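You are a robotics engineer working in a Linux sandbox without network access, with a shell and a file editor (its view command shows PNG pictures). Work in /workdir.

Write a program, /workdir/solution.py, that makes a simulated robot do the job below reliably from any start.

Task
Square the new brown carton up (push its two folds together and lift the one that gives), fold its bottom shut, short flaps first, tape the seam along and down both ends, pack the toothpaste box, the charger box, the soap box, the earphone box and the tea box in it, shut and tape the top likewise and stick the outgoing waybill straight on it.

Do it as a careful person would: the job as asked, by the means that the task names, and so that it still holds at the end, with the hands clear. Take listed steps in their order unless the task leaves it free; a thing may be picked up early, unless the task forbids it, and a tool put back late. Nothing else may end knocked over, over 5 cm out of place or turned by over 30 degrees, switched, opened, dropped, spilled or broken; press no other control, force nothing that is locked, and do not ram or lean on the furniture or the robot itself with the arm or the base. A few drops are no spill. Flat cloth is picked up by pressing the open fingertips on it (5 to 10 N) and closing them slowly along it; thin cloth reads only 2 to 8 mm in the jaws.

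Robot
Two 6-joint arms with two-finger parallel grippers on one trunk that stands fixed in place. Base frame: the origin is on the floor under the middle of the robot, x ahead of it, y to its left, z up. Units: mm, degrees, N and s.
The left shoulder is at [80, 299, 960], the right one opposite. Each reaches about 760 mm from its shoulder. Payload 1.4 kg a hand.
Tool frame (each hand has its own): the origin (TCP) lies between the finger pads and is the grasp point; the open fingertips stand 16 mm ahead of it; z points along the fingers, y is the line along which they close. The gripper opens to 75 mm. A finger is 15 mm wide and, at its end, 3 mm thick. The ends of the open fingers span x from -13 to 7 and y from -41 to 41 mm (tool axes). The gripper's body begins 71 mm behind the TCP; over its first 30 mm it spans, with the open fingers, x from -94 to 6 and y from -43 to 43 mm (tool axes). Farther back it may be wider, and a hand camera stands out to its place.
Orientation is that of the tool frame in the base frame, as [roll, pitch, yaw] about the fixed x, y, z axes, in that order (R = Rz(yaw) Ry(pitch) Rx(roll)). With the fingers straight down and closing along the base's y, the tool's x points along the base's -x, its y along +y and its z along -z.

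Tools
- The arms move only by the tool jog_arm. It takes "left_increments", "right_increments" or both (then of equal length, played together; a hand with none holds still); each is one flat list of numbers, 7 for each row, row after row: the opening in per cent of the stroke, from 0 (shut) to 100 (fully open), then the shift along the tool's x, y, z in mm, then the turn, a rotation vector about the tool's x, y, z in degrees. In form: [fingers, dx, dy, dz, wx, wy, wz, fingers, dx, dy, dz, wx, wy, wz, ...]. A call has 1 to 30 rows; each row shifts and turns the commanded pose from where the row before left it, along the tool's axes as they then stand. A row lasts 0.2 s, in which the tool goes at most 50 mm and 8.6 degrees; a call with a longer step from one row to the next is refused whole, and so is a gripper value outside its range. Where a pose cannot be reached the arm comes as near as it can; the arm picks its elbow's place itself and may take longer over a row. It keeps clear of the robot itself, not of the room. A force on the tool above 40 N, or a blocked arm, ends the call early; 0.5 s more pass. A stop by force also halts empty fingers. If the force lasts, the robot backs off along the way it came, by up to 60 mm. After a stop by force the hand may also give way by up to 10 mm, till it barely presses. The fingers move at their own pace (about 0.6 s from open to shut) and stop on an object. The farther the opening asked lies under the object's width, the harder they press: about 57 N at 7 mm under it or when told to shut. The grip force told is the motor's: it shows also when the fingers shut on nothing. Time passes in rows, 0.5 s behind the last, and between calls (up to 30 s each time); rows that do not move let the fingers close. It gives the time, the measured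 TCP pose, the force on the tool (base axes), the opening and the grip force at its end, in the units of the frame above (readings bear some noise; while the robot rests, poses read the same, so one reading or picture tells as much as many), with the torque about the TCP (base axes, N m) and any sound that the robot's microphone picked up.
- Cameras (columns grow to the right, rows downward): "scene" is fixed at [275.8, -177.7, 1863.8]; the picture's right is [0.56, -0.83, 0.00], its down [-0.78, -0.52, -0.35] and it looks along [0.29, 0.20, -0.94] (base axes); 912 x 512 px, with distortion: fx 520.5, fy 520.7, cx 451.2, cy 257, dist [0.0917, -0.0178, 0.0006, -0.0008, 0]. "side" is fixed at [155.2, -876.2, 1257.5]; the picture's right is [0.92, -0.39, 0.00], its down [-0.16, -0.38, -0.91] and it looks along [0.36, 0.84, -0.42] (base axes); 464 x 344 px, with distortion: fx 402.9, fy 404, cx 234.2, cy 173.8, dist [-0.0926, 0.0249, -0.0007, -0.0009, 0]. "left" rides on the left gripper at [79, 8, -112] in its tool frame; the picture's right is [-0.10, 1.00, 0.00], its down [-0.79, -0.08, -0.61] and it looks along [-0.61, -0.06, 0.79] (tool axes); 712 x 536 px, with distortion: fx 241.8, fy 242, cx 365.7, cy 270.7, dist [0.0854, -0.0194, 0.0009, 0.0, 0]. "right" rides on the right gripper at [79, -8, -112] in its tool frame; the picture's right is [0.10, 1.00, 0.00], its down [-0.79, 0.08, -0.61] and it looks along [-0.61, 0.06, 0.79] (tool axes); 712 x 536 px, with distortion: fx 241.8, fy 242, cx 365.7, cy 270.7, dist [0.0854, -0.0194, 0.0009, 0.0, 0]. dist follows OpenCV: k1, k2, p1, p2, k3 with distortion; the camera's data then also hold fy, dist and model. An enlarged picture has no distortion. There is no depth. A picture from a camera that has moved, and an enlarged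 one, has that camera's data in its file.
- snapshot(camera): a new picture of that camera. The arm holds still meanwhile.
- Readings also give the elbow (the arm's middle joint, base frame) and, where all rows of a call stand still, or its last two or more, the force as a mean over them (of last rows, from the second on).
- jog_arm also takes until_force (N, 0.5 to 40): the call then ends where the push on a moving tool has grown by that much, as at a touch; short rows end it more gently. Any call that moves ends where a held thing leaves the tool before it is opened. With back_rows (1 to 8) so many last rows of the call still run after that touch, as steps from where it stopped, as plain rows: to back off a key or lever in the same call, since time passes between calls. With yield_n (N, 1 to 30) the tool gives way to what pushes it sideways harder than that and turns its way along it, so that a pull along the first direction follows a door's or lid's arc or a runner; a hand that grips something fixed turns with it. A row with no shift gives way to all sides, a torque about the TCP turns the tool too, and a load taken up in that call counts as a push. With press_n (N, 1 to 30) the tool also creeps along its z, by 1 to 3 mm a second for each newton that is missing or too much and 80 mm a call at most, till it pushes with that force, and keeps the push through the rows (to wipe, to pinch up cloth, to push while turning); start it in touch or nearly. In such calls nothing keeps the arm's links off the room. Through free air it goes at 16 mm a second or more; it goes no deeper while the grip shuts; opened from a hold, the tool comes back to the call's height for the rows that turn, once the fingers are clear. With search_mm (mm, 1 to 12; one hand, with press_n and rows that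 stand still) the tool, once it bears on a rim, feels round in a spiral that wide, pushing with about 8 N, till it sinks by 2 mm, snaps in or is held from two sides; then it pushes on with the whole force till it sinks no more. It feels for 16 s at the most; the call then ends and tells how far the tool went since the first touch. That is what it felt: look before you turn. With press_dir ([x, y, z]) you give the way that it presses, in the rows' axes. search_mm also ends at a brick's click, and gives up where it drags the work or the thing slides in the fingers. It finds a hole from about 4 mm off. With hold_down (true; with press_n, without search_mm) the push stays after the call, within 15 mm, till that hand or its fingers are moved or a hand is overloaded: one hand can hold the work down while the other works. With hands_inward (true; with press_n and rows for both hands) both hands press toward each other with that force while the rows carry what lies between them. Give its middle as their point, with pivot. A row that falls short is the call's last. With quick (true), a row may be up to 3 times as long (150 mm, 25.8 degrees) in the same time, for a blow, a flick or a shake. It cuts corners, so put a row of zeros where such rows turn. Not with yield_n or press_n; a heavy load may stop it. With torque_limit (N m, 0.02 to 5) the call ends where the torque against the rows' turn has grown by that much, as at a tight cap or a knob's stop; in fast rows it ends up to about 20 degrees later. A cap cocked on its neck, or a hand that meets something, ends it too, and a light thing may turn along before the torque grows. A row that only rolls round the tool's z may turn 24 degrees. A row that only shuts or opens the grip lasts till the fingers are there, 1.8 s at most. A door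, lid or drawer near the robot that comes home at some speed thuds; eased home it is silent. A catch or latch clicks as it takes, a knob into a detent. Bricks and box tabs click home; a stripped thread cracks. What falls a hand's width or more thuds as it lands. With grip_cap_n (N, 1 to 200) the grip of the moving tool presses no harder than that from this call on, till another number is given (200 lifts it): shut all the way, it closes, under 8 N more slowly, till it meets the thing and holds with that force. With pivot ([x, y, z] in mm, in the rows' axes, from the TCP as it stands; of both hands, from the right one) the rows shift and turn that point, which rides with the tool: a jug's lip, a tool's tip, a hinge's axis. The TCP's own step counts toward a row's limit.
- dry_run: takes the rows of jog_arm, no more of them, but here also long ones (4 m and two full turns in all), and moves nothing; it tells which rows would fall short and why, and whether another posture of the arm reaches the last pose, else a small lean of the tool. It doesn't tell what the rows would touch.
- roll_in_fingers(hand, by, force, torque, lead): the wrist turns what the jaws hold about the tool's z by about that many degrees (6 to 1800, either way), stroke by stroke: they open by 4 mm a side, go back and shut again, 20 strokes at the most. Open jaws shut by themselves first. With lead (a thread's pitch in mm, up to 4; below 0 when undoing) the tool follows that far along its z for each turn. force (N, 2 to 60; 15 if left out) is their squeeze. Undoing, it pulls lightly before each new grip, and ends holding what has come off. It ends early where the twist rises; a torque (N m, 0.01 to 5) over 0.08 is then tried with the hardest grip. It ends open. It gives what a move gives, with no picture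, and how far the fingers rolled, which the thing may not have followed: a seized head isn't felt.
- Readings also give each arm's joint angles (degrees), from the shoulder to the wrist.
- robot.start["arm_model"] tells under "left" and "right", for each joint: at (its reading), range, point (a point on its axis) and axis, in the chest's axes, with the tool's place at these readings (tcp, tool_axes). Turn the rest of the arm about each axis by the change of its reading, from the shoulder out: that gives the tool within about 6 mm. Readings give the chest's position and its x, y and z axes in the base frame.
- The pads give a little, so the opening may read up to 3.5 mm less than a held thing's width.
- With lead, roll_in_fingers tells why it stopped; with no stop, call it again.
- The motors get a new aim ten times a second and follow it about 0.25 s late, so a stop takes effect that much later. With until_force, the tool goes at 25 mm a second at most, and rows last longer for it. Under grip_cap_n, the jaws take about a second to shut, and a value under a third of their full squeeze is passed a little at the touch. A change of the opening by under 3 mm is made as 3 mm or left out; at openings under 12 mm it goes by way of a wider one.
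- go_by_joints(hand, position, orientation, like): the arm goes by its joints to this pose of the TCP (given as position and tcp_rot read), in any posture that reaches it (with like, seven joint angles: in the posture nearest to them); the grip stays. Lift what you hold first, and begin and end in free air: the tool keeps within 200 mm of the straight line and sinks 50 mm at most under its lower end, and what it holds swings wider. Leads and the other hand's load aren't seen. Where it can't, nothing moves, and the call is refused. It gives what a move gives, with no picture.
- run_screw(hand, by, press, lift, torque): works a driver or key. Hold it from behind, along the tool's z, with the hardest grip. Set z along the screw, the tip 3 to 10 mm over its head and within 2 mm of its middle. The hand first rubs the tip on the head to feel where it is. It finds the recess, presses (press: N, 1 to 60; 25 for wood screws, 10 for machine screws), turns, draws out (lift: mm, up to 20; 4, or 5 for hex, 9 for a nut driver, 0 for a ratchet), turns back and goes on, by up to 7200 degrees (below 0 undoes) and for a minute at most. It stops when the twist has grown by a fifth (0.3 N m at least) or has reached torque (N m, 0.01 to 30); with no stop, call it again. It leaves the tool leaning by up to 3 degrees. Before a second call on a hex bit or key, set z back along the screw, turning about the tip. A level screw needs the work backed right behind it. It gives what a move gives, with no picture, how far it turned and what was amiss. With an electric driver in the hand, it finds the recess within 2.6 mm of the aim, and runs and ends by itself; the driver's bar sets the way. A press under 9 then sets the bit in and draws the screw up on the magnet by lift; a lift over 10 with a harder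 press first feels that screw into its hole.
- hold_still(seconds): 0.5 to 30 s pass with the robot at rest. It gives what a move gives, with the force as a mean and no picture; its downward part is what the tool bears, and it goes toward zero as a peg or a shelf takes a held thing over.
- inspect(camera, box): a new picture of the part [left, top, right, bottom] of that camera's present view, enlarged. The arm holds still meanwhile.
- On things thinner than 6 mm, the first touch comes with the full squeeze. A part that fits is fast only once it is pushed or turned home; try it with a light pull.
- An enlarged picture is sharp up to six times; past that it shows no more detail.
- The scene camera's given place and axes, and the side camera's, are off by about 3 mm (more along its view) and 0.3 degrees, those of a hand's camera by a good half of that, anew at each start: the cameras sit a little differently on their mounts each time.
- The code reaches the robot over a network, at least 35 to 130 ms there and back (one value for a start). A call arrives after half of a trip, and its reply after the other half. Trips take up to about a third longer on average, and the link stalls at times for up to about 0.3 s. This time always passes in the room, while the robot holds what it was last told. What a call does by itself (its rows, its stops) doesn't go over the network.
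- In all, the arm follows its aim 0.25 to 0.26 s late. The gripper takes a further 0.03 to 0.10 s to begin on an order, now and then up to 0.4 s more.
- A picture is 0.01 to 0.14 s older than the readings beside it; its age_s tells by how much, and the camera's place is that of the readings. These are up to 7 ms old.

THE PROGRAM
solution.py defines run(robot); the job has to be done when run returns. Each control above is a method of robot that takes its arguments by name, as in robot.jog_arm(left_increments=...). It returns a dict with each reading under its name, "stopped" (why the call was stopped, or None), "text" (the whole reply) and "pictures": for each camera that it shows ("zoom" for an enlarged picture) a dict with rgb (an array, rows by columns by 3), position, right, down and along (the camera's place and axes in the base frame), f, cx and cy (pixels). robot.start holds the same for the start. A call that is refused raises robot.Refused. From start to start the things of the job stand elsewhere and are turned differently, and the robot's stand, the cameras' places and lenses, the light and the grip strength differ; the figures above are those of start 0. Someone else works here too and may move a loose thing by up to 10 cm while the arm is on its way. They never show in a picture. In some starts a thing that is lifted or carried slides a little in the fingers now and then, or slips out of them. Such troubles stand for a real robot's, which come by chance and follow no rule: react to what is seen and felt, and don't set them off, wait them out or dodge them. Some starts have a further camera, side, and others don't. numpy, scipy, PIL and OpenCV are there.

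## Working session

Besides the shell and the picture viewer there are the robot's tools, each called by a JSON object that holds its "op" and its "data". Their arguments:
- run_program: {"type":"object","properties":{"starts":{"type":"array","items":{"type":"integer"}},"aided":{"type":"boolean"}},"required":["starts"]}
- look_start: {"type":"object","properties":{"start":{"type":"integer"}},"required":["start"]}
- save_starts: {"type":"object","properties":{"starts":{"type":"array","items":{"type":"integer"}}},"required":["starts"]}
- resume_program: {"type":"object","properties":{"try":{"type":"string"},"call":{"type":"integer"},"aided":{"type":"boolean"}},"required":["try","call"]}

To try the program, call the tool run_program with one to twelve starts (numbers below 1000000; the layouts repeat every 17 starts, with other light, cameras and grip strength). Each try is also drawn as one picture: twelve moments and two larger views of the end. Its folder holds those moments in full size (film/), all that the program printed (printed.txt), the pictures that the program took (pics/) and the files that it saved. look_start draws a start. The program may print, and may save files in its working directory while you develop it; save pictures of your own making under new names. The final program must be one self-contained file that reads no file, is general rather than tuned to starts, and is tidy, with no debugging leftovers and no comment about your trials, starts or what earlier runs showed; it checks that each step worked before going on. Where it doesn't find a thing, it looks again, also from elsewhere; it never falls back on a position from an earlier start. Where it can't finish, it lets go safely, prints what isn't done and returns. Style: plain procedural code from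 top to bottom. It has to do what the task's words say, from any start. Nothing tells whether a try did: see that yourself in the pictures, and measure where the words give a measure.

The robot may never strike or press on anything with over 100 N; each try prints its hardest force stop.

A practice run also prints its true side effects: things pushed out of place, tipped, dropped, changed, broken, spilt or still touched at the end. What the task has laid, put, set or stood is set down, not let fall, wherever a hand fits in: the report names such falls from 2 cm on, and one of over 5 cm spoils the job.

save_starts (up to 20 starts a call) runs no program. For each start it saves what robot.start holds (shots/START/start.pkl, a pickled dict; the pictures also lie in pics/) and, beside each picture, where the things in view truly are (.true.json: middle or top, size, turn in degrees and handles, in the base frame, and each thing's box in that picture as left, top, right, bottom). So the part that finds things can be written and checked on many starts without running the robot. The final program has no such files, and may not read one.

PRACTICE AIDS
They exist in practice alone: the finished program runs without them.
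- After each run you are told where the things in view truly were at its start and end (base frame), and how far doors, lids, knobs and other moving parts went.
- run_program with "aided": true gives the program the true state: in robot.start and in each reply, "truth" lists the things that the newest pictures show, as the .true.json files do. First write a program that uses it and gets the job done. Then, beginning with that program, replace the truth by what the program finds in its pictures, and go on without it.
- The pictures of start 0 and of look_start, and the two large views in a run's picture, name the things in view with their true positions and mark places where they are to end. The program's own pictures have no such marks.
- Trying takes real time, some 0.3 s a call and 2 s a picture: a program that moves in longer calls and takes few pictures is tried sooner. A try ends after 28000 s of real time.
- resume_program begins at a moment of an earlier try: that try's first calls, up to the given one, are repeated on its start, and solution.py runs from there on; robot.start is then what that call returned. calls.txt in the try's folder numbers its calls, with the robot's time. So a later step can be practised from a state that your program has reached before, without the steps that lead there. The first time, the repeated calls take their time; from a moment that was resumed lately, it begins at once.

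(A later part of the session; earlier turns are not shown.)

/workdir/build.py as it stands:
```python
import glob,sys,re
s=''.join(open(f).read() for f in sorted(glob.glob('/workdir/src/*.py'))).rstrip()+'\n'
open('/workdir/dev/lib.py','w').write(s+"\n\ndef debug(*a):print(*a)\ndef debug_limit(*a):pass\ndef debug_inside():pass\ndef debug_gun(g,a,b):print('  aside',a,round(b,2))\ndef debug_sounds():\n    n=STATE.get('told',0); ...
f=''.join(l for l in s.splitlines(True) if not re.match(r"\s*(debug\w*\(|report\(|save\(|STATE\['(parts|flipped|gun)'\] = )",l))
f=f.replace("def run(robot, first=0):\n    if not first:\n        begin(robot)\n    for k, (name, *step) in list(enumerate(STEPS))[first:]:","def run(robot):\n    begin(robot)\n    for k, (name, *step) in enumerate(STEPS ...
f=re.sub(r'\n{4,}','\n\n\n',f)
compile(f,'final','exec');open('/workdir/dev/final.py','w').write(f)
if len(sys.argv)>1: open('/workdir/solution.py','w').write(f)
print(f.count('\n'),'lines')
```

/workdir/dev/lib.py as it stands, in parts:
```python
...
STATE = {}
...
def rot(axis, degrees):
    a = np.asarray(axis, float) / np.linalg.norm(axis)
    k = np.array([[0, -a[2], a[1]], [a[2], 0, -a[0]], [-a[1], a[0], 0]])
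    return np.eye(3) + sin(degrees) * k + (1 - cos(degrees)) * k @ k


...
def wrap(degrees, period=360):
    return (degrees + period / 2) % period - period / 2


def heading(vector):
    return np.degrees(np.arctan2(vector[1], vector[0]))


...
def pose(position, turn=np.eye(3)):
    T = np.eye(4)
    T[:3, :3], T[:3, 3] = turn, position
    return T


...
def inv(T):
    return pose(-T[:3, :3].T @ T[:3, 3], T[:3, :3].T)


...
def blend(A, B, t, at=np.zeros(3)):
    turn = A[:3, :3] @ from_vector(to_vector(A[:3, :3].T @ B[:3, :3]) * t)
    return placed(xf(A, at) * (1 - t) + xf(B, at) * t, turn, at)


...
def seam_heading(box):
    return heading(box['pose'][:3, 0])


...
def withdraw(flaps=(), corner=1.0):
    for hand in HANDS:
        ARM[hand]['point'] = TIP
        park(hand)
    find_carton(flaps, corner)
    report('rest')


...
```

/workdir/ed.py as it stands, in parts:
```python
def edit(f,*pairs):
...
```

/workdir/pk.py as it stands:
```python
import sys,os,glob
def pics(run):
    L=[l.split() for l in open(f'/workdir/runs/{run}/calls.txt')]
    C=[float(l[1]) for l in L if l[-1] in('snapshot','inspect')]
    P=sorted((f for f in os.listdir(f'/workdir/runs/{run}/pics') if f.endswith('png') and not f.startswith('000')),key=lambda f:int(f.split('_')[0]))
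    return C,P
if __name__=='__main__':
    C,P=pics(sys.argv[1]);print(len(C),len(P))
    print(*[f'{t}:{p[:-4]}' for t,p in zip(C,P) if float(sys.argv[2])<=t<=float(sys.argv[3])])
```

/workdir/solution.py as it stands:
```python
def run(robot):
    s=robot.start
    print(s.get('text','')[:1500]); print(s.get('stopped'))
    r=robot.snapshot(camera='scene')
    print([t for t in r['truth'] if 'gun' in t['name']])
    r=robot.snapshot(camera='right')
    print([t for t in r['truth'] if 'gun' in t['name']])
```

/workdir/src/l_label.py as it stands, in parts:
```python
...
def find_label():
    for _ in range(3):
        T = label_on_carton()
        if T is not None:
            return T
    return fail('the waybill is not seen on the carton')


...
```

```bash
cd /workdir && cat ed.py && python - <<'E'
from ed import edit
edit('l_label',
("""        if np.linalg.norm((T - hanging)[:2, 3]) < 4 and abs(wrap(heading(T[:3, 0]) - heading(hanging[:3, 0]))) < 1:
            break
        aim = blend(aim, hanging @ inv(T) @ aim, 0.8)
""","""        askew = wrap(heading(T[:3, 0]) - heading(hanging[:3, 0]))
        if np.linalg.norm((T - hanging)[:2, 3]) < 4 and abs(askew) < 1:
            break
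        aim = blend(aim, hanging @ inv(pose(T[:3, 3], rot(Z, askew) @ hanging[:3, :3])) @ aim, 0.8)
"""),
("""    withdraw()
    if abs(wrap(heading(find_label()[:3, 0]) - seam_heading(STATE['carton']))) > 5:
""","""    withdraw()


def check_label():
    if abs(wrap(heading(find_label()[:3, 0]) - seam_heading(STATE['carton']))) > 5:
"""))
edit('m_run',("""         ('rub the waybill down', rub_label))""","""         ('rub the waybill down', rub_label),
         ('have the waybill straight', check_label))"""))
E
python build.py; cat e9.py; cat src/b_arm.py
```

```text
def edit(f,*pairs):
    f=f if f.endswith('.py') else f+'.py'
    s=open('/workdir/src/'+f).read()
    for a,b in pairs:
        if isinstance(a,tuple):
            i=s.index(a[0]);j=s.index(a[1],i) if a[1] else len(s);s=s[:i]+b+s[j:]
        else:
            assert s.count(a)==1,(f,a,s.count(a));s=s.replace(a,b)
    open('/workdir/src/'+f,'w').write(s)
2487 lines
# hanging label heading (fits) against laid heading
import sys,glob,json;sys.path.insert(0,'/workdir/dev')
import lib;from lib import *
from PIL import Image
from pk import pics
np.set_printoptions(precision=1,suppress=True,linewidth=170)
lib.debug=lambda *a:None
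def load(d,p):
    j=json.load(open(d+p[:-3]+'json'));j['rgb']=np.asarray(Image.open(d+p).convert('RGB'))
    place=pose(j['position'],np.array([j['right'],j['down'],j['along']]).T)
    lens=np.array([[j['f'],0,j['cx']],[0,j.get('fy',j['f']),j['cy']],[0,0,1]])
    return dict(camera='scene',rgb=j['rgb'],lens=lens,dist=np.array(j.get('dist',np.zeros(5)),float),place=place,arms=[])
def data():
  for d in sorted(glob.glob('/workdir/runs/14[14]_*')+glob.glob('/workdir/runs/127_*')):
    run=d.split('/')[-1];d+='/pics/';C,P=pics(run)
    last=max(k for k,p in enumerate(P) if 'right' in p)
    Zs=list(zip(C,P))[last+1:]
    ks=[k for k in range(len(Zs)-1) if 28<Zs[k+1][0]-Zs[k][0]<50]
    if not ks:continue
    k=ks[0];STATE.update({'table colour':{},'scene error':np.zeros(6)})
    tint(load(d,[p for p in P if 'scene' in p][0]))
    hang,laid=load(d,Zs[k][1]),load(d,Zs[k+2][1])
    h,w=laid['rgb'].shape[:2];T=view_pose(laid);r=sight_lines(laid,[[w/2,h/2]])[0]@T[:3,:3].T
    c=T[:3,3]+r*(855-T[2,3])/r[2];L=None
    for a in (50,42,58):
        L=L if L is not None else see_label(laid,pose(c,rot(Z,a)),FLAT)
    if L is not None:yield run,hang,L,c
FLAT=eval(sys.argv[1])
for run,hang,L,c in data():
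    H=raised(pose(c,L[:3,:3]),LAYING_DIP+8,75,18);o=[]
    ray=inv(L)[:3,:3]@(view_pose(hang)[:3,3]-c)
    for lee in map(eval,sys.argv[2:]):
        S=see_label(hang,H,lee)
        o.append('none' if S is None else '%5.1f (dip %2.0f roll %3.0f)'%(wrap(heading(S[:3,0])-heading(L[:3,0])),-np.degrees(np.arcsin(S[2,0])),np.degrees(np.arctan2(S[2,1],S[2,2]))))
    print(run,'view',(ray[:2]/ray[2]*57).round(),*o)
# ---------------------------------------------------------------- the arms' model

LOW = np.array([-148.0, -88, 28, -88, 2, -118])
HIGH = np.array([173.0, 118, 170, 88, 178, 118])
UPRIGHT = np.array([0.0, 0, 90, 0, 90, 0])
STIFFNESS = np.radians([80.0, 80, 80, 10, 10, 10])      # N m per degree
FRICTION = np.array([0.22, 0.78, 0.62, 0.72, 0.5, 0.4])  # degrees by which a joint trails
MOST_LAG = np.array([9.0, 9, 9, 15.5, 20, 20])          # degrees; much more, and the robot takes the arm for blocked
TIP = np.array([-3.0, 0, 16])


def joint_lines(hand):
    s, y = SIDE[hand], 300 * SIDE[hand]
    points = np.array([[60, y, 960], [80, y, 960], [80, y, 1224], [325, y, 1284], [399, y, 1284], [434.3, y, 1284]])
    lines = np.array([[0, 0, -s], [0, 1, 0], [0, 1, 0], [0, 1, 0], [0, 0, s], [-s, 0, 0]])
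    cross = np.array([np.cross(a, np.eye(3)).T for a in lines])
    return points, lines, cross, pose([565.3, y, 1240], rot(Y, 90))


JOINTS = {hand: joint_lines(hand) for hand in HANDS}


def links(hand, q):
    """How each link has moved from the upright posture, and the tool's pose; q may be many."""
    points, _, cross, tool = JOINTS[hand]
    t = np.radians(np.asarray(q) - UPRIGHT)[..., None, None]
    M = np.zeros(t.shape[:-2] + (4, 4))
    M[..., :3, :3] = np.eye(3) + np.sin(t) * cross + (1 - np.cos(t)) * (cross @ cross)
    M[..., :3, 3] = points - (M[..., :3, :3] @ points[:, :, None])[..., 0]
    M[..., 3, 3] = 1
    for j in range(1, 6):
        M[..., j, :, :] = M[..., j - 1, :, :] @ M[..., j, :, :]
    return M, M[..., 5, :, :] @ tool


def levers(hand, q):
    """The tool's pose, and a point on each joint's axis and its direction."""
    points, lines = JOINTS[hand][:2]
    M, T = links(hand, q)
    return T, (M[:, :3, :3] @ points[:, :, None])[..., 0] + M[:, :3, 3], (M[:, :3, :3] @ lines[:, :, None])[..., 0]


def torques(hand, q, loads):
    """Joint torques with which points of the tool exert these forces."""
    T, points, lines = levers(hand, q)
    return sum((np.sum(lines * np.cross(xf(T, at) - points, force), 1) / 1000 for force, at in loads), np.zeros(6))


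def tool_pose(hand, q, errors=None):
    """Where the tool truly is at these joint readings, given the arm's calibrated errors."""
    errors = ARM[hand]['errors'] if errors is None else errors
    T, _, lines = levers(hand, q + errors[:6])
    return pose(T[:3, 3], from_vector(errors[6:9] @ lines[3:]) @ T[:3, :3])


def posture(hand, T):
    """The joint angles at which an ideal arm has its tool at T; T may be many. Out of reach, the elbow is straight."""
    side, R = SIDE[hand], T[..., :3, :3]
    x, y, z = np.moveaxis(T[..., :3, 3] + R @ [-44, 0, -166.3] - [60, 300 * side, 960], -1, 0)
    swing = np.arctan2(y, x)[..., None]
    ahead = np.cos(swing) * R[..., 0, :] + np.sin(swing) * R[..., 1, :]
    across = np.cos(swing) * R[..., 1, :] - np.sin(swing) * R[..., 0, :]
    pitch = wrap(np.degrees(np.arctan2(-R[..., 2, 2], ahead[..., 2])) - 45) + 45
    out, up = np.hypot(x, y) - 20 - 74 * cos(pitch), z + 74 * sin(pitch)
    bend = np.degrees(np.arccos(np.clip((out ** 2 + up ** 2 - 264 ** 2 - 252.24 ** 2) / (2 * 264 * 252.24), -1, 1)))
    shoulder = np.degrees(np.arctan2(out, up) - np.arctan2(252.24 * sin(bend), 264 + 252.24 * cos(bend)))
    return np.stack([-side * np.degrees(swing[..., 0]), shoulder, bend + 13.76, pitch - shoulder - bend + 76.24,
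                     90 + side * np.degrees(np.arcsin(np.clip(across[..., 2], -1, 1))),
                     -side * np.degrees(np.arctan2(across[..., 0], across[..., 1]))], -1)


def solve(hand, T):
    """The joint readings that truly bring the tool to T."""
    ideal = T
    for _ in range(3):
        q = posture(hand, ideal) - ARM[hand]['errors'][:6]
        ideal = pose(T[:3, 3], links(hand, q + ARM[hand]['errors'][:6])[1][:3, :3] @ tool_pose(hand, q)[:3, :3].T @ T[:3, :3])
    return q


def margin(q):
    """How far the joints stay from their limits; q may be many."""
    return np.minimum(q - LOW, HIGH - q).min(-1)


def eased(hand, T, tip=TIP):
    """The pose T, with the fingers leaned away from the shoulder about their tips as far as the wrist needs; T may be many."""
    poses, angles = np.reshape(T, (-1, 4, 4)), np.arange(0, 25, 3)
    tips = poses[:, :3] @ np.r_[tip, 1]
    pivots = unit(np.cross(tips - JOINTS[hand][0][0], Z))
    tries = np.array([poses] * len(angles))
    tries[..., :3, :3] = [from_vector(pivots * angle) @ poses[:, :3, :3] for angle in angles]
    tries[..., :3, 3] = tips - tries[..., :3, :3] @ tip
    best = np.argmax(np.minimum(margin(posture(hand, tries)), 14) - angles[:, None] / 20, 0)
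    return tries[best, np.arange(len(poses))].reshape(np.shape(T))


def reaching(hand, T):
    """The joint readings for T. At a joint's limit the fingers lean a little away from the shoulder."""
    point = ARM[hand]['point']
    pivot = np.cross(xf(T, point) - JOINTS[hand][0][0], Z)
    for angle in range(9):
        q = solve(hand, placed(xf(T, point), rot(pivot, angle) @ T[:3, :3], point))
        if margin(q) > 0:
            return q
    return solve(hand, T)


def lifted(hand, by, T=None):
    """The pose so far above T, or else above the hand's present aim."""
    return eased(hand, shift(z=by) @ (ARM[hand]['aim'] if T is None else T))


# ---------------------------------------------------------------- keeping clear

PLATFORM = [block([21, 0, 798], 0, [300, 900, 100]), block([6, 0, 813], 0, [300, 900, 100])]


def hand_balls(gap):
    """Balls (x, y, z, radius in the tool frame) that fill the fingers, the gripper, its camera and the wrist."""
    balls = [(x, y, z, 22) for x in (-74, -44, -14) for y in (-24, 24) for z in (-92, -116)]
    balls += [(x, y, z, 9) for x in (-87, -1) for y in (-36, 36) for z in (-78, -96)]
    balls += [(79, 0, -118, 22), (50, 0, -122, 12), (20, 0, -126, 12), (-44, 0, -140, 38), (-44, 0, -170, 42)]
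    for z in (12, 0, -14, -28, -44, -60):
        r = max(4, 1.5 + 0.13 * (16 - z))
        for x in np.arange(7 - r, r - 13 - 0.9 * (12 - z), -1.7 * r):
            balls += [(x, side * (gap / 2 + r - 2), z, r) for side in (-1, 1)]
    return np.array(balls, float)


def arm_balls(hand, q, gap, held=None):
    """For each posture the balls' middles, then their radii, and the leeway that the fingertips get."""
    M, T = links(hand, np.atleast_2d(q))
    tool = hand_balls(gap) if held is None else np.r_[hand_balls(gap), held]
    points = JOINTS[hand][0]
    parts = [(T, tool[:, :3]), (M[:, 3], points[4:5] + 64 * Z), (M[:, 2], np.linspace(points[2], points[3], 6)),
             (M[:, 1], np.linspace(points[1], points[2], 5)[2:4])]
    middles = np.concatenate([p @ F[:, :3, :3].transpose(0, 2, 1) + F[:, None, :3, 3] for F, p in parts], 1)
    leeway = np.zeros(middles.shape[1])
    leeway[:len(hand_balls(gap))] = np.clip(34 - 0.45 * (16 - hand_balls(gap)[:, 2]), 0, None)
    return middles.astype('f4'), np.r_[tool[:, 3], 37, np.full(8, 42.0)], leeway


def as_obstacle(hand, q, gap, held=None):
    middles, radii, _ = arm_balls(hand, q, gap, held)
    keep = (radii > 11) | (np.arange(len(radii)) % 5 == 0)
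    return middles[:, keep].reshape(-1, 3), np.tile(np.maximum(radii[keep], 10), len(middles))


def distances(points, blocks):
    far = np.full(points.shape[:2], 1e3, 'f4')
    for middle, turn, half in blocks:
        x, y, z = np.abs((points - np.float32(middle)) @ np.float32(turn)).transpose(2, 0, 1) - np.float32(half)[:, None, None]
        outside = np.sqrt(np.maximum(x, 0) ** 2 + np.maximum(y, 0) ** 2 + np.maximum(z, 0) ** 2)
        far = np.minimum(far, outside + np.minimum(np.maximum(np.maximum(x, y), z), 0))
    return far


def clearance(hand, q, blocks, gap, held=None, other=None, working=False):
    """For each posture, how far the arm and what it holds stay from the blocks and the other arm.

    At work the fingertips may come nearer, though not to the robot's own platform.
    """
    middles, radii, leeway = arm_balls(hand, q, gap, held)
    far = distances(middles, blocks)
    if other is not None:
        squares = (middles ** 2).sum(2)[..., None] - 2 * middles @ other[0].T + (other[0] ** 2).sum(1)
        far = np.minimum(far, (np.sqrt(np.maximum(squares, 0)) - other[1]).min(2) - 15)
    if working:
        own = distances(middles, PLATFORM) - radii - 11
        return np.minimum(far - radii + leeway, np.maximum(own, own / 8)).min(1)
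    return (far - radii).min(1)


def rate(hand, ways, blocks, gap, held=None, other=None):
    """For each way, a row of tool poses, the least of its joints' margin and its clearance."""
    q = posture(hand, np.array(ways))
    score = 1.5 * margin(q).min(1)
    for k in range(q.shape[1]):
        good = score > -3
        if good.any():
            score[good] = np.minimum(score[good], clearance(hand, q[good, k], blocks, gap, held, other, True))
    return score


def other_hand(hand):
    return HANDS[hand == 'left']


def other_arm(hand):
    other = other_hand(hand)
    return as_obstacle(other, joints(other), finger_gap(other), ARM[other]['held'])


def route(hand, start, end, blocks, gap, room=28):
    """Postures from start to end between which the joints can move evenly without touching anything."""
    other, held = other_arm(hand), ARM[hand]['held']
    weights = np.array([7, 7, 6, 4, 3, 1.5])

    def far(q):
        return clearance(hand, q, blocks, gap, held, other)

    def length(step):
        return np.linalg.norm(step * weights, axis=-1)

    def free(a, b):
        q = np.linspace(a, b, int(length(b - a) / 15) + 2)
        need = np.minimum(ends[0] + 0.08 * length(q - start), ends[1] + 0.08 * length(q - end)) - 3
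        return (far(q) >= np.minimum(room, need)).all()

    ends = far(np.array([start, end]))
    if free(start, end):
        return [start, end]
    chance = np.random.default_rng(1)
    t = chance.random((600, 1))
    vias = start * (1 - t) + end * t + chance.normal(size=(600, 6)) * chance.uniform(4, 35, (600, 1))
    vias = np.clip(vias, LOW + 5, HIGH - 5)
    vias = vias[far(vias) > room]
    outward, inward = [], []
    for via in vias[np.argsort(length(vias - start) + length(vias - end))][:200]:
        out, home = free(start, via), free(via, end)
        if out and home:
            return [start, via, end]
        outward += [via] * bool(out)
        inward += [via] * bool(home)
    for a in outward[:14]:
        for b in inward[:14]:
            if free(a, b):
                return [start, a, b, end]
    return route(hand, start, end, blocks, gap, room / 2) if room > 10 else fail(f'no clear way for the {hand} arm')


# ---------------------------------------------------------------- moving

def note(reply):
    if 'left_position' in reply:
        STATE['reply'] = reply
    STATE['heard'] += [line for line in reply.get('text', '').split('\n') if line.startswith('heard')]
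    return reply


def heard(sound, since):
    return any(sound in line for line in STATE['heard'][since:])


def reading(hand, reply=None):
    reply = reply or STATE['reply']
    return pose(reply[hand + '_position'], Rotation.from_euler('xyz', reply[hand + '_tcp_rot'], degrees=True).as_matrix())


def joints(hand):
    return posture(hand, reading(hand))


def where(hand):
    return tool_pose(hand, joints(hand))


def finger_gap(hand):
    return STATE['reply'][hand + '_finger_gap']


def take_stock(hand):
    """Makes the place where the arm stands its aim, as the robot does after a stop."""
    ARM[hand].update(sent=reading(hand), q=joints(hand), aim=where(hand), force=np.zeros(3), way=np.zeros(6), trim=np.zeros(6), lag=np.zeros(6))


def begin(robot):
    STATE.update({'robot': robot, 'heard': [], 'whole': {}, 'table colour': {}, 'scene error': np.zeros(6), 'retries': 0, 'otherwise': [], 'walls': []})
    note(robot.start if 'left_position' in robot.start else robot.hold_still(seconds=0.5))
    for hand in HANDS:
        ARM[hand] = dict(errors=np.zeros(12), opening=100.0, point=TIP, weight=[], held=None, load=None)
        take_stock(hand)


def command(hand, q, force=np.zeros(3)):
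    """The pose to ask of the soft arm so that it reaches q and exerts this force there, or as much of it as its joints allow."""
    arm = ARM[hand]
    arm['way'] = np.clip(arm['way'] + (q - arm['q']) / 0.15, -1, 1)
    arm['q'], arm['force'] = q, force
    beyond = torques(hand, q, arm['weight']) / STIFFNESS + FRICTION * arm['way'] + arm['trim']
    give = torques(hand, q, [(force, arm['point'])]) / STIFFNESS
    beyond += give * np.clip((MOST_LAG - np.sign(give) * (arm['lag'] + beyond)) / (np.abs(give) + 1e-6), 0.7, 1).min()
    beyond = np.clip(beyond, np.minimum(0, -MOST_LAG - arm['lag']), np.maximum(0, MOST_LAG - arm['lag']))
    return links(hand, np.clip(q + beyond, LOW + 0.5, HIGH - 0.5))[1]


def cut_short(hands, reply):
    """Takes stock after a call that ended early. That is a trouble, unless the hands fell only a little short of their aims."""
    short = max(np.linalg.norm(off_aim(hand)) for hand in hands)
    debug('cut short:', round(short), reply['stopped'] or [line for line in reply['text'].split('\n') if 'out of reach' in line])
    for hand in hands:
        if not reply['stopped']:
            with suppress(STATE['robot'].Refused):
                note(STATE['robot'].go_by_joints(hand=hand, position=reply[hand + '_position'], orientation=reply[hand + '_tcp_rot']))
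        take_stock(hand)
        if not reply['stopped']:
            ARM[hand]['sent'] = reading(hand, reply)
    if reply['stopped'] or short > 30:
        fail(reply['stopped'] or 'an arm does not get where it should')


def send(tracks, openings=None, **options):
    """Plays rows of commanded poses, for one hand or both."""
    last = {hand: ARM[hand]['sent'] for hand in tracks}
    rows = []
    for k in range(len(next(iter(tracks.values())))):
        parts = int(max(rows_between(last[hand], tracks[hand][k], 49, 8.4) for hand in tracks)) + 1
        rows += [{hand: blend(last[hand], tracks[hand][k], (i + 1) / parts) for hand in tracks} for i in range(parts)]
        last = rows[-1]
    for hand, opening in (openings or {}).items():
        ARM[hand]['opening'] = float(opening)
    for first in range(0, len(rows), 30):
        increments = {hand + '_increments': [] for hand in tracks}
        for row in rows[first:first + 30]:
            for hand, T in row.items():
                step = inv(ARM[hand]['sent']) @ T
                increments[hand + '_increments'] += [ARM[hand]['opening'], *step[:3, 3].tolist(), *to_vector(step[:3, :3]).tolist()]
                ARM[hand]['sent'] = T
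        reply = note(STATE['robot'].jog_arm(**increments, **options))
        if reply['stopped'] or 'out of reach' in reply['text']:
            return cut_short(list(tracks), reply)
    for hand in tracks:
        ARM[hand]['lag'] = ARM[hand]['q'] - joints(hand)


def follow(step=25, turn=6, openings=None, **ways):
    """Moves the hands together in straight lines through their stations: poses, or (pose, force to exert)."""
    ways = {hand: way if isinstance(way, list) else [way] for hand, way in ways.items()}
    tracks = {hand: [] for hand in ways}
    for k in range(max(map(len, ways.values()))):
        goals = {hand: way[min(k, len(way) - 1)] for hand, way in ways.items()}
        goals = {hand: goal if isinstance(goal, tuple) else (goal, np.zeros(3)) for hand, goal in goals.items()}
        rows = int(max(max(rows_between(ARM[hand]['aim'], T, step, turn), np.linalg.norm(force - ARM[hand]['force']) * 4 / step)
                       for hand, (T, force) in goals.items())) + 1
        for hand, (T, force) in goals.items():
            arm = ARM[hand]
            before = arm['force']
            for t in np.arange(1, rows + 1) / rows:
                q = reaching(hand, blend(arm['aim'], T, t, arm['point']))
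                if margin(q) < -4:
                    for moved in ways:
                        take_stock(moved)
                    fail(f'the {hand} arm cannot reach {T[:3, 3].round()}')
                tracks[hand].append(command(hand, q, before * (1 - t) + np.asarray(force) * t))
            arm['aim'] = T
    send(tracks, openings)


def travel(hand, T, blocks, opening=None):
    """Takes the hand to T through free air, by a way that keeps clear of the blocks and the other arm."""
    arm = ARM[hand]
    end = reaching(hand, T)
    if margin(end) < -1:
        fail(f'the {hand} arm cannot reach {T[:3, 3].round()}')
    gap = max(finger_gap(hand), 0.75 * (opening or 0))
    way, track = route(hand, arm['q'], end, blocks, gap), []
    pace = (38, 6.5) if arm['held'] is None else (28, 5)
    arm['trim'] = arm['trim'] * bool(arm['weight'])
    for a, b in zip(way, way[1:]):
        q = np.linspace(a, b, 21)
        poses, care = links(hand, q)[1], 45 / np.clip(clearance(hand, q[1:], blocks, gap, arm['held']), 18, 45)
        rows = np.r_[0, np.cumsum(care * [rows_between(A, B, *pace) for A, B in zip(poses, poses[1:])])]
        track += [command(hand, a + (b - a) * t) for t in np.interp(np.linspace(0, rows[-1], int(rows[-1]) + 2)[1:], rows, np.linspace(0, 1, 21))]
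    arm['aim'] = T
    send({hand: track}, None if opening is None else {hand: opening})


def fingers(rows=3, **openings):
    send({hand: [ARM[hand]['sent']] * rows for hand in openings}, openings)


def off_aim(hand):
    """How far the hand's working point stands from where it should."""
    arm = ARM[hand]
    return xf(where(hand), arm['point']) - xf(arm['aim'], arm['point'])


def trim(hand, against=None, gain=1.0, turning=True):
    """Learns from the readings how far the arm stays off its aim, except along what it presses against."""
    arm = ARM[hand]
    free = arm['aim'] if turning else shift(*-off_aim(hand)) @ where(hand)
    free = free if against is None else pose(against * (off_aim(hand) @ against)) @ free
    arm['trim'] = np.clip(arm['trim'] + gain * (reaching(hand, free) - joints(hand)), -7, 7)


def relax(hand):
    ARM[hand]['trim'] = np.zeros(6)


def settle(*hands, within=1.5):
    """Corrects the hands, in free air, until they stand where they should. A joint that has to turn back overcomes its friction anew."""
    for back_gain in (0.3, -0.5, -0.5, -0.5):
        off = [hand for hand in hands if np.linalg.norm(off_aim(hand)) > within]
        if not off:
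            return
        for hand in off:
            arm = ARM[hand]
            error = reaching(hand, arm['aim']) - joints(hand)
            way = np.where(np.abs(error) > 0.12, np.sign(error), arm['way'])
            trim(hand, gain=np.where(way * arm['way'] < 0, back_gain, 1))
            arm['way'] = way
        send({hand: [command(hand, ARM[hand]['q'], ARM[hand]['force'])] for hand in off})


def touch_down(**poses):
    """Lowers the hands towards these poses until their tips bear on something. Tells how much higher than expected that is."""
    follow(6, **{hand: shift(z=7) @ T for hand, T in poses.items()})
    free, found = {hand: STATE['reply'][hand + '_contact_force'][2] for hand in poses}, {}
    for height in np.arange(4, -18, -3):
        follow(4, **{hand: shift(z=height) @ T for hand, T in poses.items() if hand not in found})
        for hand in set(poses) - set(found):
            if STATE['reply'][hand + '_contact_force'][2] > min(free[hand], 6) + 5.5:
                found[hand] = height + off_aim(hand)[2] + 1
        if len(found) == len(poses):
            debug('  touch', {hand: round(found[hand], 1) for hand in poses})
            return found
    return fail('the fingertips meet nothing')


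def wait(seconds):
    note(STATE['robot'].hold_still(seconds=seconds))
```

```bash
cd /workdir && cat t24.py && (timeout 400 python t24.py 8 2>&1 | tail -15); python build.py x; cp solution.py cand_146.py; python vf.py 144
```

```text
import sys; sys.path.insert(0,'/workdir/dev')
from fake import *
import traceback
for L in map(int,sys.argv[1:]):
    r=fake(L);out=[]
    lib.width=None
    def sq():
        slide_flat_carton()
        push_folds_together(21,38)
        F=left_fold();STATE['carton']=set_down({**STATE['carton'],'corner':45},xf(F,[0,-60-(LENGTH+WIDTH*cos(45))/2,0]),STATE['carton']['pose'][:3,:3])
        bend_past_square();STATE['carton']['corner']=88
    for k,(name,f,*a) in enumerate(STEPS):
        if k==0: continue
        if k==3: f=sq
        t=time.process_time();LOG.clear()
        try: f(*a)
        except RuntimeError as e: out.append(f'{k}:FAIL {e} {LOG}');break
        except Exception: out.append(traceback.format_exc()[-600:]);break
        low=[l for l in LOG if int(l.split(':')[1])<3 and not l.startswith('enter')]
        if any(l.startswith("drag") for l in LOG):out.append(str(LOG))
        if low or (k==2 and LOG):out.append(f'{k}:{low}'+('*' if k==2 else ''))

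    print(L,round(r.t),*out,flush=True)
/workdir/dev/lib.py:428: UserWarning: Gimbal lock detected. Setting third angle to zero since it is not possible to uniquely determine all angles.
  reply = note(STATE['robot'].jog_arm(**increments, **options))
8 1151 1:['take:-0', 'take:-0'] 20:['take:-0']
2487 lines
```

View /workdir/view/m.png

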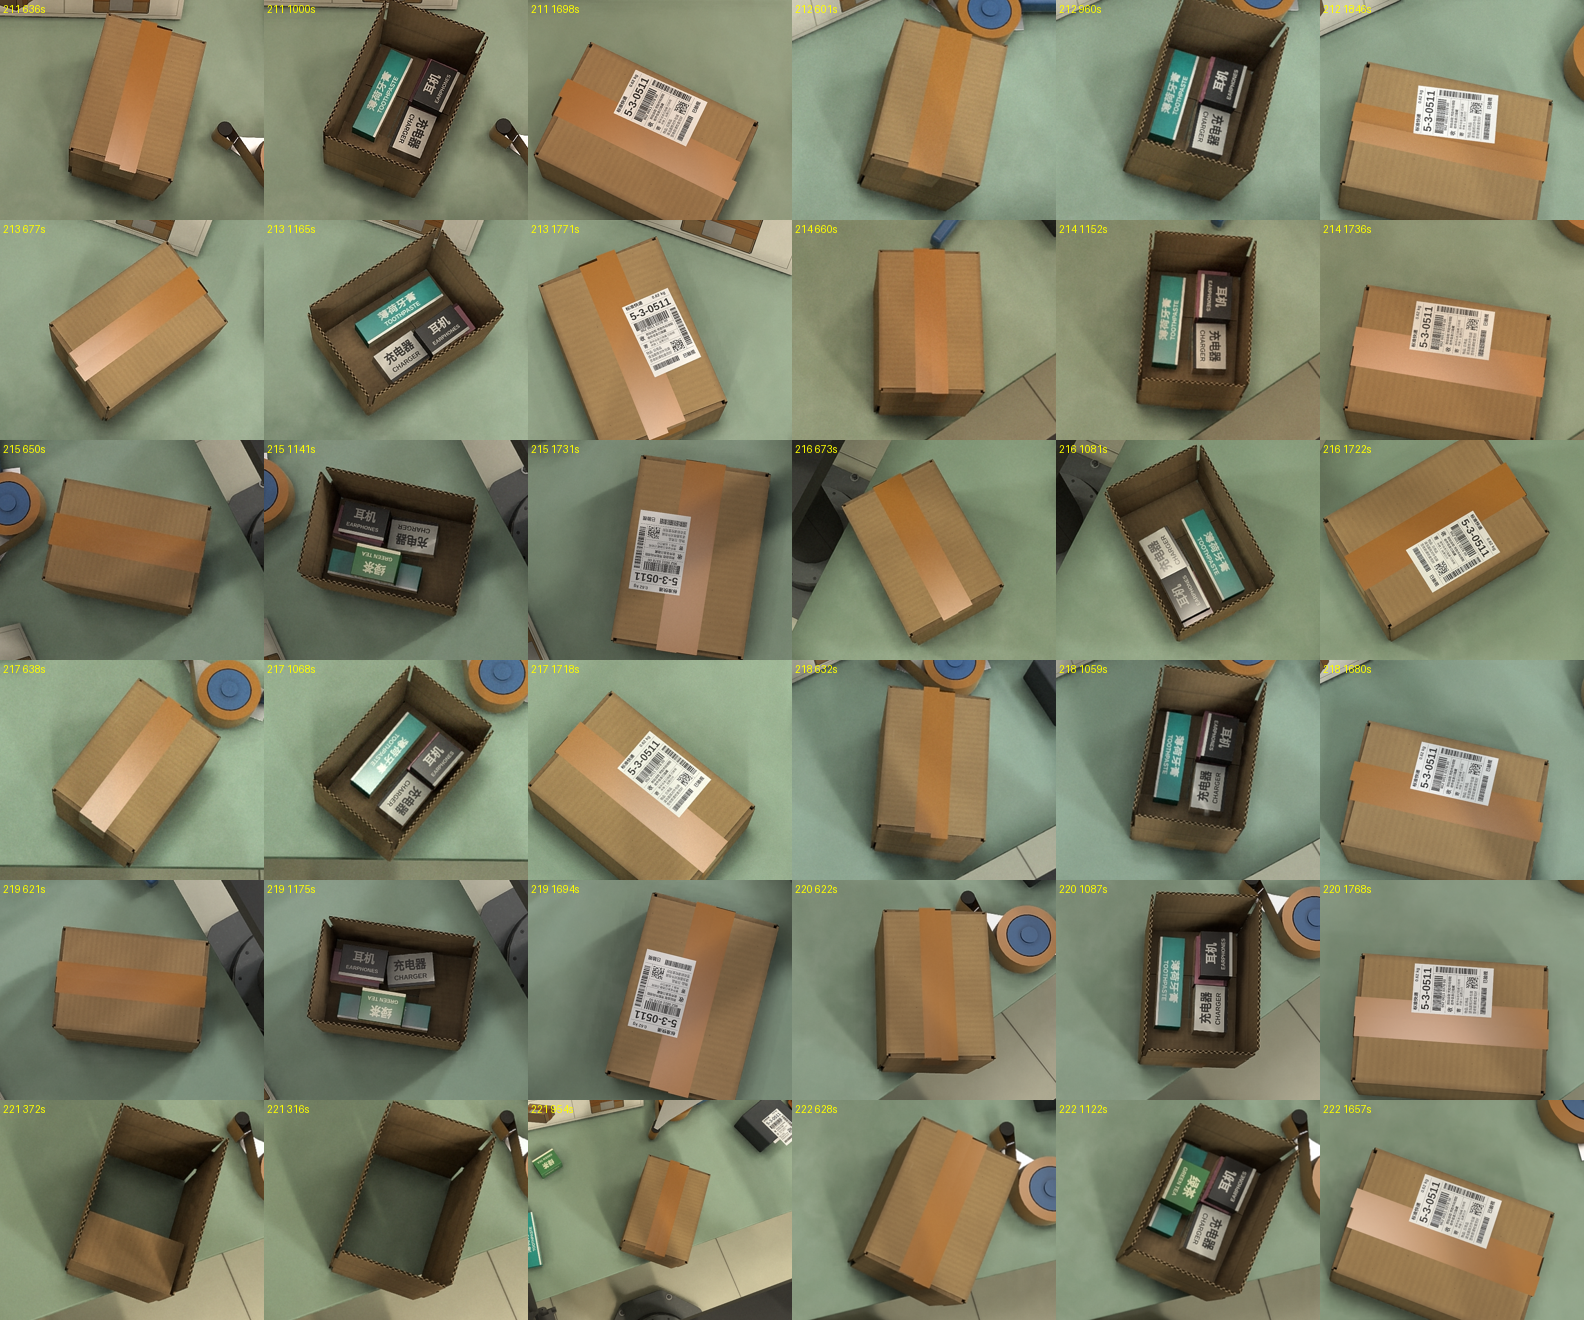

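{"op": "run_program", "data": {"starts": [223,224,225,226,227,228,229,230,231,232,233,234]}}

```text
start 223: the program ran to its end; ended at 1694 s after 1052 calls; force stops 0; side effects: none; picture: runs/146_start223/film.png
truly, at the start (base frame, mm): new brown carton middle [509.0, 150.0, 752.0], turned -91.0 degrees; toothpaste box middle [387.0, 363.0, 767.0], turned 108.0 degrees; new brown carton inside top [465.0, 152.0, 828.0], turned -91.0 degrees; charger box middle [661.0, 464.0, 767.0], turned -62.0 degrees; soap box middle [537.0, 459.0, 765.0], turned -123.0 degrees; earphone box middle [710.0, 148.0, 764.0], turned 177.0 degrees; tea box middle [566.0, 330.0, 770.0], turned 38.0 degrees; outgoing waybill middle [380.0, -389.0, 825.0], turned -87.0 degrees; new brown carton back bottom flap middle [417.0, 3.0, 761.0], turned to 0.0 degrees (shut 90.0, open 0.0); new brown carton right bottom flap middle [420.0, -32.0, 754.0], turned to -0.0 degrees (shut 90.0, open 0.0); new brown carton front bottom flap middle [421.0, 153.0, 752.0], turned to 0.0 degrees (shut 90.0, open 0.0); new brown carton back wall middle [506.0, 1.0, 761.0], turned to 178.0 degrees (shut 90.0, open 0.0); door lever middle [189.0, 622.0, 1021.0], turned to -0.0 degrees (shut 0.0, open 40.0); new brown carton right wall middle [505.0, -35.0, 754.0], turned to 2.0 degrees (shut 90.0, open 0.0); new brown carton left bottom flap middle [425.0, 188.0, 758.0], turned to 0.0 degrees (shut 90.0, open 0.0); new brown carton left wall middle [510.0, 186.0, 758.0], turned to 2.0 degrees (shut 90.0, open 0.0)
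truly, at the end (base frame, mm): new brown carton middle [518.0, -7.0, 802.0], turned -129.0 degrees; toothpaste box middle [471.0, -2.0, 774.0], turned -127.0 degrees; new brown carton inside top [458.0, 41.0, 758.0], turned -129.0 degrees; charger box middle [439.0, 73.0, 773.0], turned 54.0 degrees; soap box middle [396.0, 5.0, 772.0], turned 51.0 degrees; earphone box middle [398.0, 13.0, 801.0], turned -126.0 degrees; tea box middle [470.0, 5.0, 811.0], turned -129.0 degrees; outgoing waybill middle [483.0, 15.0, 855.0], turned -39.0 degrees; label feeder middle [415.0, -387.0, 787.0], turned -87.0 degrees; door lever middle [189.0, 622.0, 1021.0], turned to -0.0 degrees (shut 0.0, open 40.0); new brown carton back wall middle [394.0, 84.0, 802.0], turned to 92.2 degrees (shut 90.0, open 0.0); new brown carton back top flap middle [424.0, 60.0, 853.0], turned to 89.7 degrees (shut 90.0, open 0.0); new brown carton right wall middle [386.0, -49.0, 802.0], turned to 87.8 degrees (shut 90.0, open 0.0); new brown carton right top flap middle [409.0, -18.0, 849.0], turned to 90.0 degrees (shut 90.0, open 0.0); new brown carton left top flap middle [503.0, 95.0, 849.0], turned to 90.3 degrees (shut 90.0, open 0.0); new brown carton back bottom flap middle [424.0, 60.0, 752.0], turned to 90.0 degrees (shut 90.0, open 0.0)
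truly, parts that move: new brown carton back bottom flap turns from 90 (shut) to 0 (open) degrees: 0 at the start, -10.9 to 90.4 on the way, 90 at the end; new brown carton right bottom flap turns from 90 (shut) to 0 (open) degrees: -0 at the start, -0.7 to 148.4 on the way, 89.7 at the end; new brown carton front bottom flap turns from 90 (shut) to 0 (open) degrees: 0 at the start, -0.2 to 90.4 on the way, 90 at the end; new brown carton back wall turns from 90 (shut) to 0 (open) degrees: 178 at the start, 45 to 178 on the way, 92.2 at the end; door lever turns from 0 (shut) to 40 (open) degrees: -0 at the start, -0 to -0 on the way, -0 at the end; new brown carton right wall turns from 90 (shut) to 0 (open) degrees: 2 at the start, 2 to 135 on the way, 87.8 at the end; new brown carton left bottom flap turns from 90 (shut) to 0 (open) degrees: 0 at the start, -0.7 to 150.5 on the way, 89.7 at the end; new brown carton left wall turns from 90 (shut) to 0 (open) degrees: 2 at the start, 2 to 108 on the way, 87.8 at the end
Done.

start 224: the program ran to its end; ended at 1957 s after 1242 calls; force stops 0; side effects: none; picture: runs/146_start224/film.png
truly, at the start (base frame, mm): new brown carton middle [364.0, 23.0, 752.0], turned -71.0 degrees; toothpaste box middle [408.0, 337.0, 767.0], turned 174.0 degrees; new brown carton inside top [322.0, 9.0, 828.0], turned -71.0 degrees; charger box middle [341.0, 250.0, 767.0], turned -30.0 degrees; soap box middle [429.0, 431.0, 765.0], turned 87.0 degrees; earphone box middle [642.0, 289.0, 764.0], turned 58.0 degrees; tea box middle [592.0, 41.0, 770.0], turned 61.0 degrees; outgoing waybill middle [311.0, -490.0, 825.0], turned -94.0 degrees; new brown carton front bottom flap middle [280.0,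 -5.0, 752.0], turned to 0.0 degrees (shut 90.0, open 0.0); new brown carton left bottom flap middle [273.0, 29.0, 758.0], turned to 0.0 degrees (shut 90.0, open 0.0); new brown carton back bottom flap middle [329.0, -147.0, 761.0], turned to 0.0 degrees (shut 90.0, open 0.0); new brown carton left wall middle [353.0, 56.0, 758.0], turned to 2.0 degrees (shut 90.0, open 0.0); new brown carton right bottom flap middle [344.0, -179.0, 754.0], turned to -0.0 degrees (shut 90.0, open 0.0); new brown carton back wall middle [413.0, -119.0, 761.0], turned to 178.0 degrees (shut 90.0, open 0.0); new brown carton left top flap middle [433.0, 84.0, 758.0], turned to 0.0 degrees (shut 90.0, open 0.0); new brown carton front top flap middle [448.0, 52.0, 752.0], turned to 0.0 degrees (shut 90.0, open 0.0)
truly, at the end (base frame, mm): new brown carton middle [478.0, -14.0, 802.0], turned -125.0 degrees; toothpaste box middle [434.0, -5.0, 774.0], turned 54.0 degrees; new brown carton inside top [415.0, 30.0, 758.0], turned -125.0 degrees; charger box middle [401.0, 63.0, 773.0], turned 57.0 degrees; soap box middle [353.0, -8.0, 772.0], turned -125.0 degrees; earphone box middle [358.0, 5.0, 801.0], turned 55.0 degrees; tea box middle [431.0, -2.0, 811.0], turned 54.0 degrees; outgoing waybill middle [446.0, 8.0, 855.0], turned -37.0 degrees; door lever middle [89.0, 522.0, 1021.0], turned to -0.0 degrees (shut 0.0, open 40.0); label feeder middle [347.0, -492.0, 787.0], turned -93.0 degrees; new brown carton back wall middle [353.0, 75.0, 802.0], turned to 89.9 degrees (shut 90.0, open 0.0); new brown carton back top flap middle [384.0, 53.0, 853.0], turned to 89.7 degrees (shut 90.0, open 0.0); new brown carton right wall middle [350.0, -61.0, 802.0], turned to 90.1 degrees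 (shut 90.0, open 0.0); new brown carton right top flap middle [373.0, -30.0, 849.0], turned to 90.0 degrees (shut 90.0, open 0.0); blue tape gun middle [451.0, -285.0, 779.0], turned 10.0 degrees; new brown carton left top flap middle [458.0, 90.0, 849.0], turned to 90.2 degrees (shut 90.0, open 0.0)
truly, parts that move: new brown carton front bottom flap turns from 90 (shut) to 0 (open) degrees: 0 at the start, 0 to 90.4 on the way, 90 at the end; new brown carton left bottom flap turns from 90 (shut) to 0 (open) degrees: 0 at the start, -0.4 to 149.8 on the way, 89.7 at the end; new brown carton back bottom flap turns from 90 (shut) to 0 (open) degrees: 0 at the start, -11.2 to 90.4 on the way, 90 at the end; new brown carton left wall turns from 90 (shut) to 0 (open) degrees: 2 at the start, 2 to 106.6 on the way, 90.1 at the end; new brown carton right bottom flap turns from 90 (shut) to 0 (open) degrees: -0 at the start, -0.1 to 145.6 on the way, 89.7 at the end; new brown carton back wall turns from 90 (shut) to 0 (open) degrees: 178 at the start, 45 to 178 on the way, 89.9 at the end; new brown carton left top flap turns from 90 (shut) to 0 (open) degrees: 0 at the start, -0.1 to 151 on the way, 90.2 at the end; new brown carton front top flap turns from 90 (shut) to 0 (open) degrees: 0 at the start, -10.6 to 90.3 on the way, 90.3 at the end
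Done.

start 225: the program ran to its end; ended at 1642 s after 1075 calls; force stops 0; side effects: none; picture: runs/146_start225/film.png
truly, at the start (base frame, mm): new brown carton middle [405.0, 90.0, 752.0], turned -77.0 degrees; toothpaste box middle [390.0, 443.0, 767.0], turned 91.0 degrees; new brown carton inside top [362.0, 80.0, 828.0], turned -77.0 degrees; charger box middle [570.0, 260.0, 767.0], turned -102.0 degrees; soap box middle [353.0, 283.0, 765.0], turned 115.0 degrees; earphone box middle [509.0, 402.0, 764.0], turned 91.0 degrees; tea box middle [612.0, 418.0, 770.0], turned -145.0 degrees; outgoing waybill middle [386.0, -434.0, 825.0], turned -78.0 degrees; new brown carton back bottom flap middle [353.0, -76.0, 761.0], turned to 0.0 degrees (shut 90.0, open 0.0); new brown carton front bottom flap middle [319.0, 69.0, 752.0], turned to 0.0 degrees (shut 90.0, open 0.0); new brown carton right bottom flap middle [365.0, -110.0, 754.0], turned to -0.0 degrees (shut 90.0, open 0.0); new brown carton left bottom flap middle [314.0, 104.0, 758.0], turned to 0.0 degrees (shut 90.0, open 0.0); new brown carton back wall middle [440.0, -56.0, 761.0], turned to 178.0 degrees (shut 90.0, open 0.0); new brown carton right wall middle [448.0, -90.0, 754.0], turned to 2.0 degrees (shut 90.0, open 0.0); new brown carton left wall middle [397.0, 124.0, 758.0], turned to 2.0 degrees (shut 90.0, open 0.0); new brown carton left top flap middle [479.0, 144.0, 758.0], turned to 0.0 degrees (shut 90.0, open 0.0)
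truly, at the end (base frame, mm): new brown carton middle [486.0, -11.0, 802.0], turned -130.0 degrees; toothpaste box middle [443.0, 1.0, 774.0], turned -130.0 degrees; new brown carton inside top [427.0, 38.0, 758.0], turned -130.0 degrees; charger box middle [417.0, 76.0, 773.0], turned -131.0 degrees; soap box middle [362.0, 4.0, 772.0], turned 48.0 degrees; earphone box middle [368.0, 19.0, 801.0], turned -132.0 degrees; tea box middle [436.0, 2.0, 811.0], turned 49.0 degrees; outgoing waybill middle [458.0, 11.0, 855.0], turned -40.0 degrees; door lever middle [89.0, 572.0, 1021.0], turned to -0.0 degrees (shut 0.0, open 40.0); label feeder middle [421.0, -426.0, 787.0], turned -78.0 degrees; new brown carton back wall middle [367.0, 86.0, 802.0], turned to 91.1 degrees (shut 90.0, open 0.0); new brown carton back top flap middle [396.0, 61.0, 853.0], turned to 89.7 degrees (shut 90.0, open 0.0); new brown carton right wall middle [354.0, -48.0, 802.0], turned to 88.9 degrees (shut 90.0, open 0.0); new brown carton right top flap middle [378.0, -19.0, 849.0], turned to 90.0 degrees (shut 90.0, open 0.0); blue tape gun middle [462.0, -241.0, 779.0], turned 15.0 degrees; new brown carton left top flap middle [474.0, 93.0, 849.0], turned to 90.0 degrees (shut 90.0, open 0.0)
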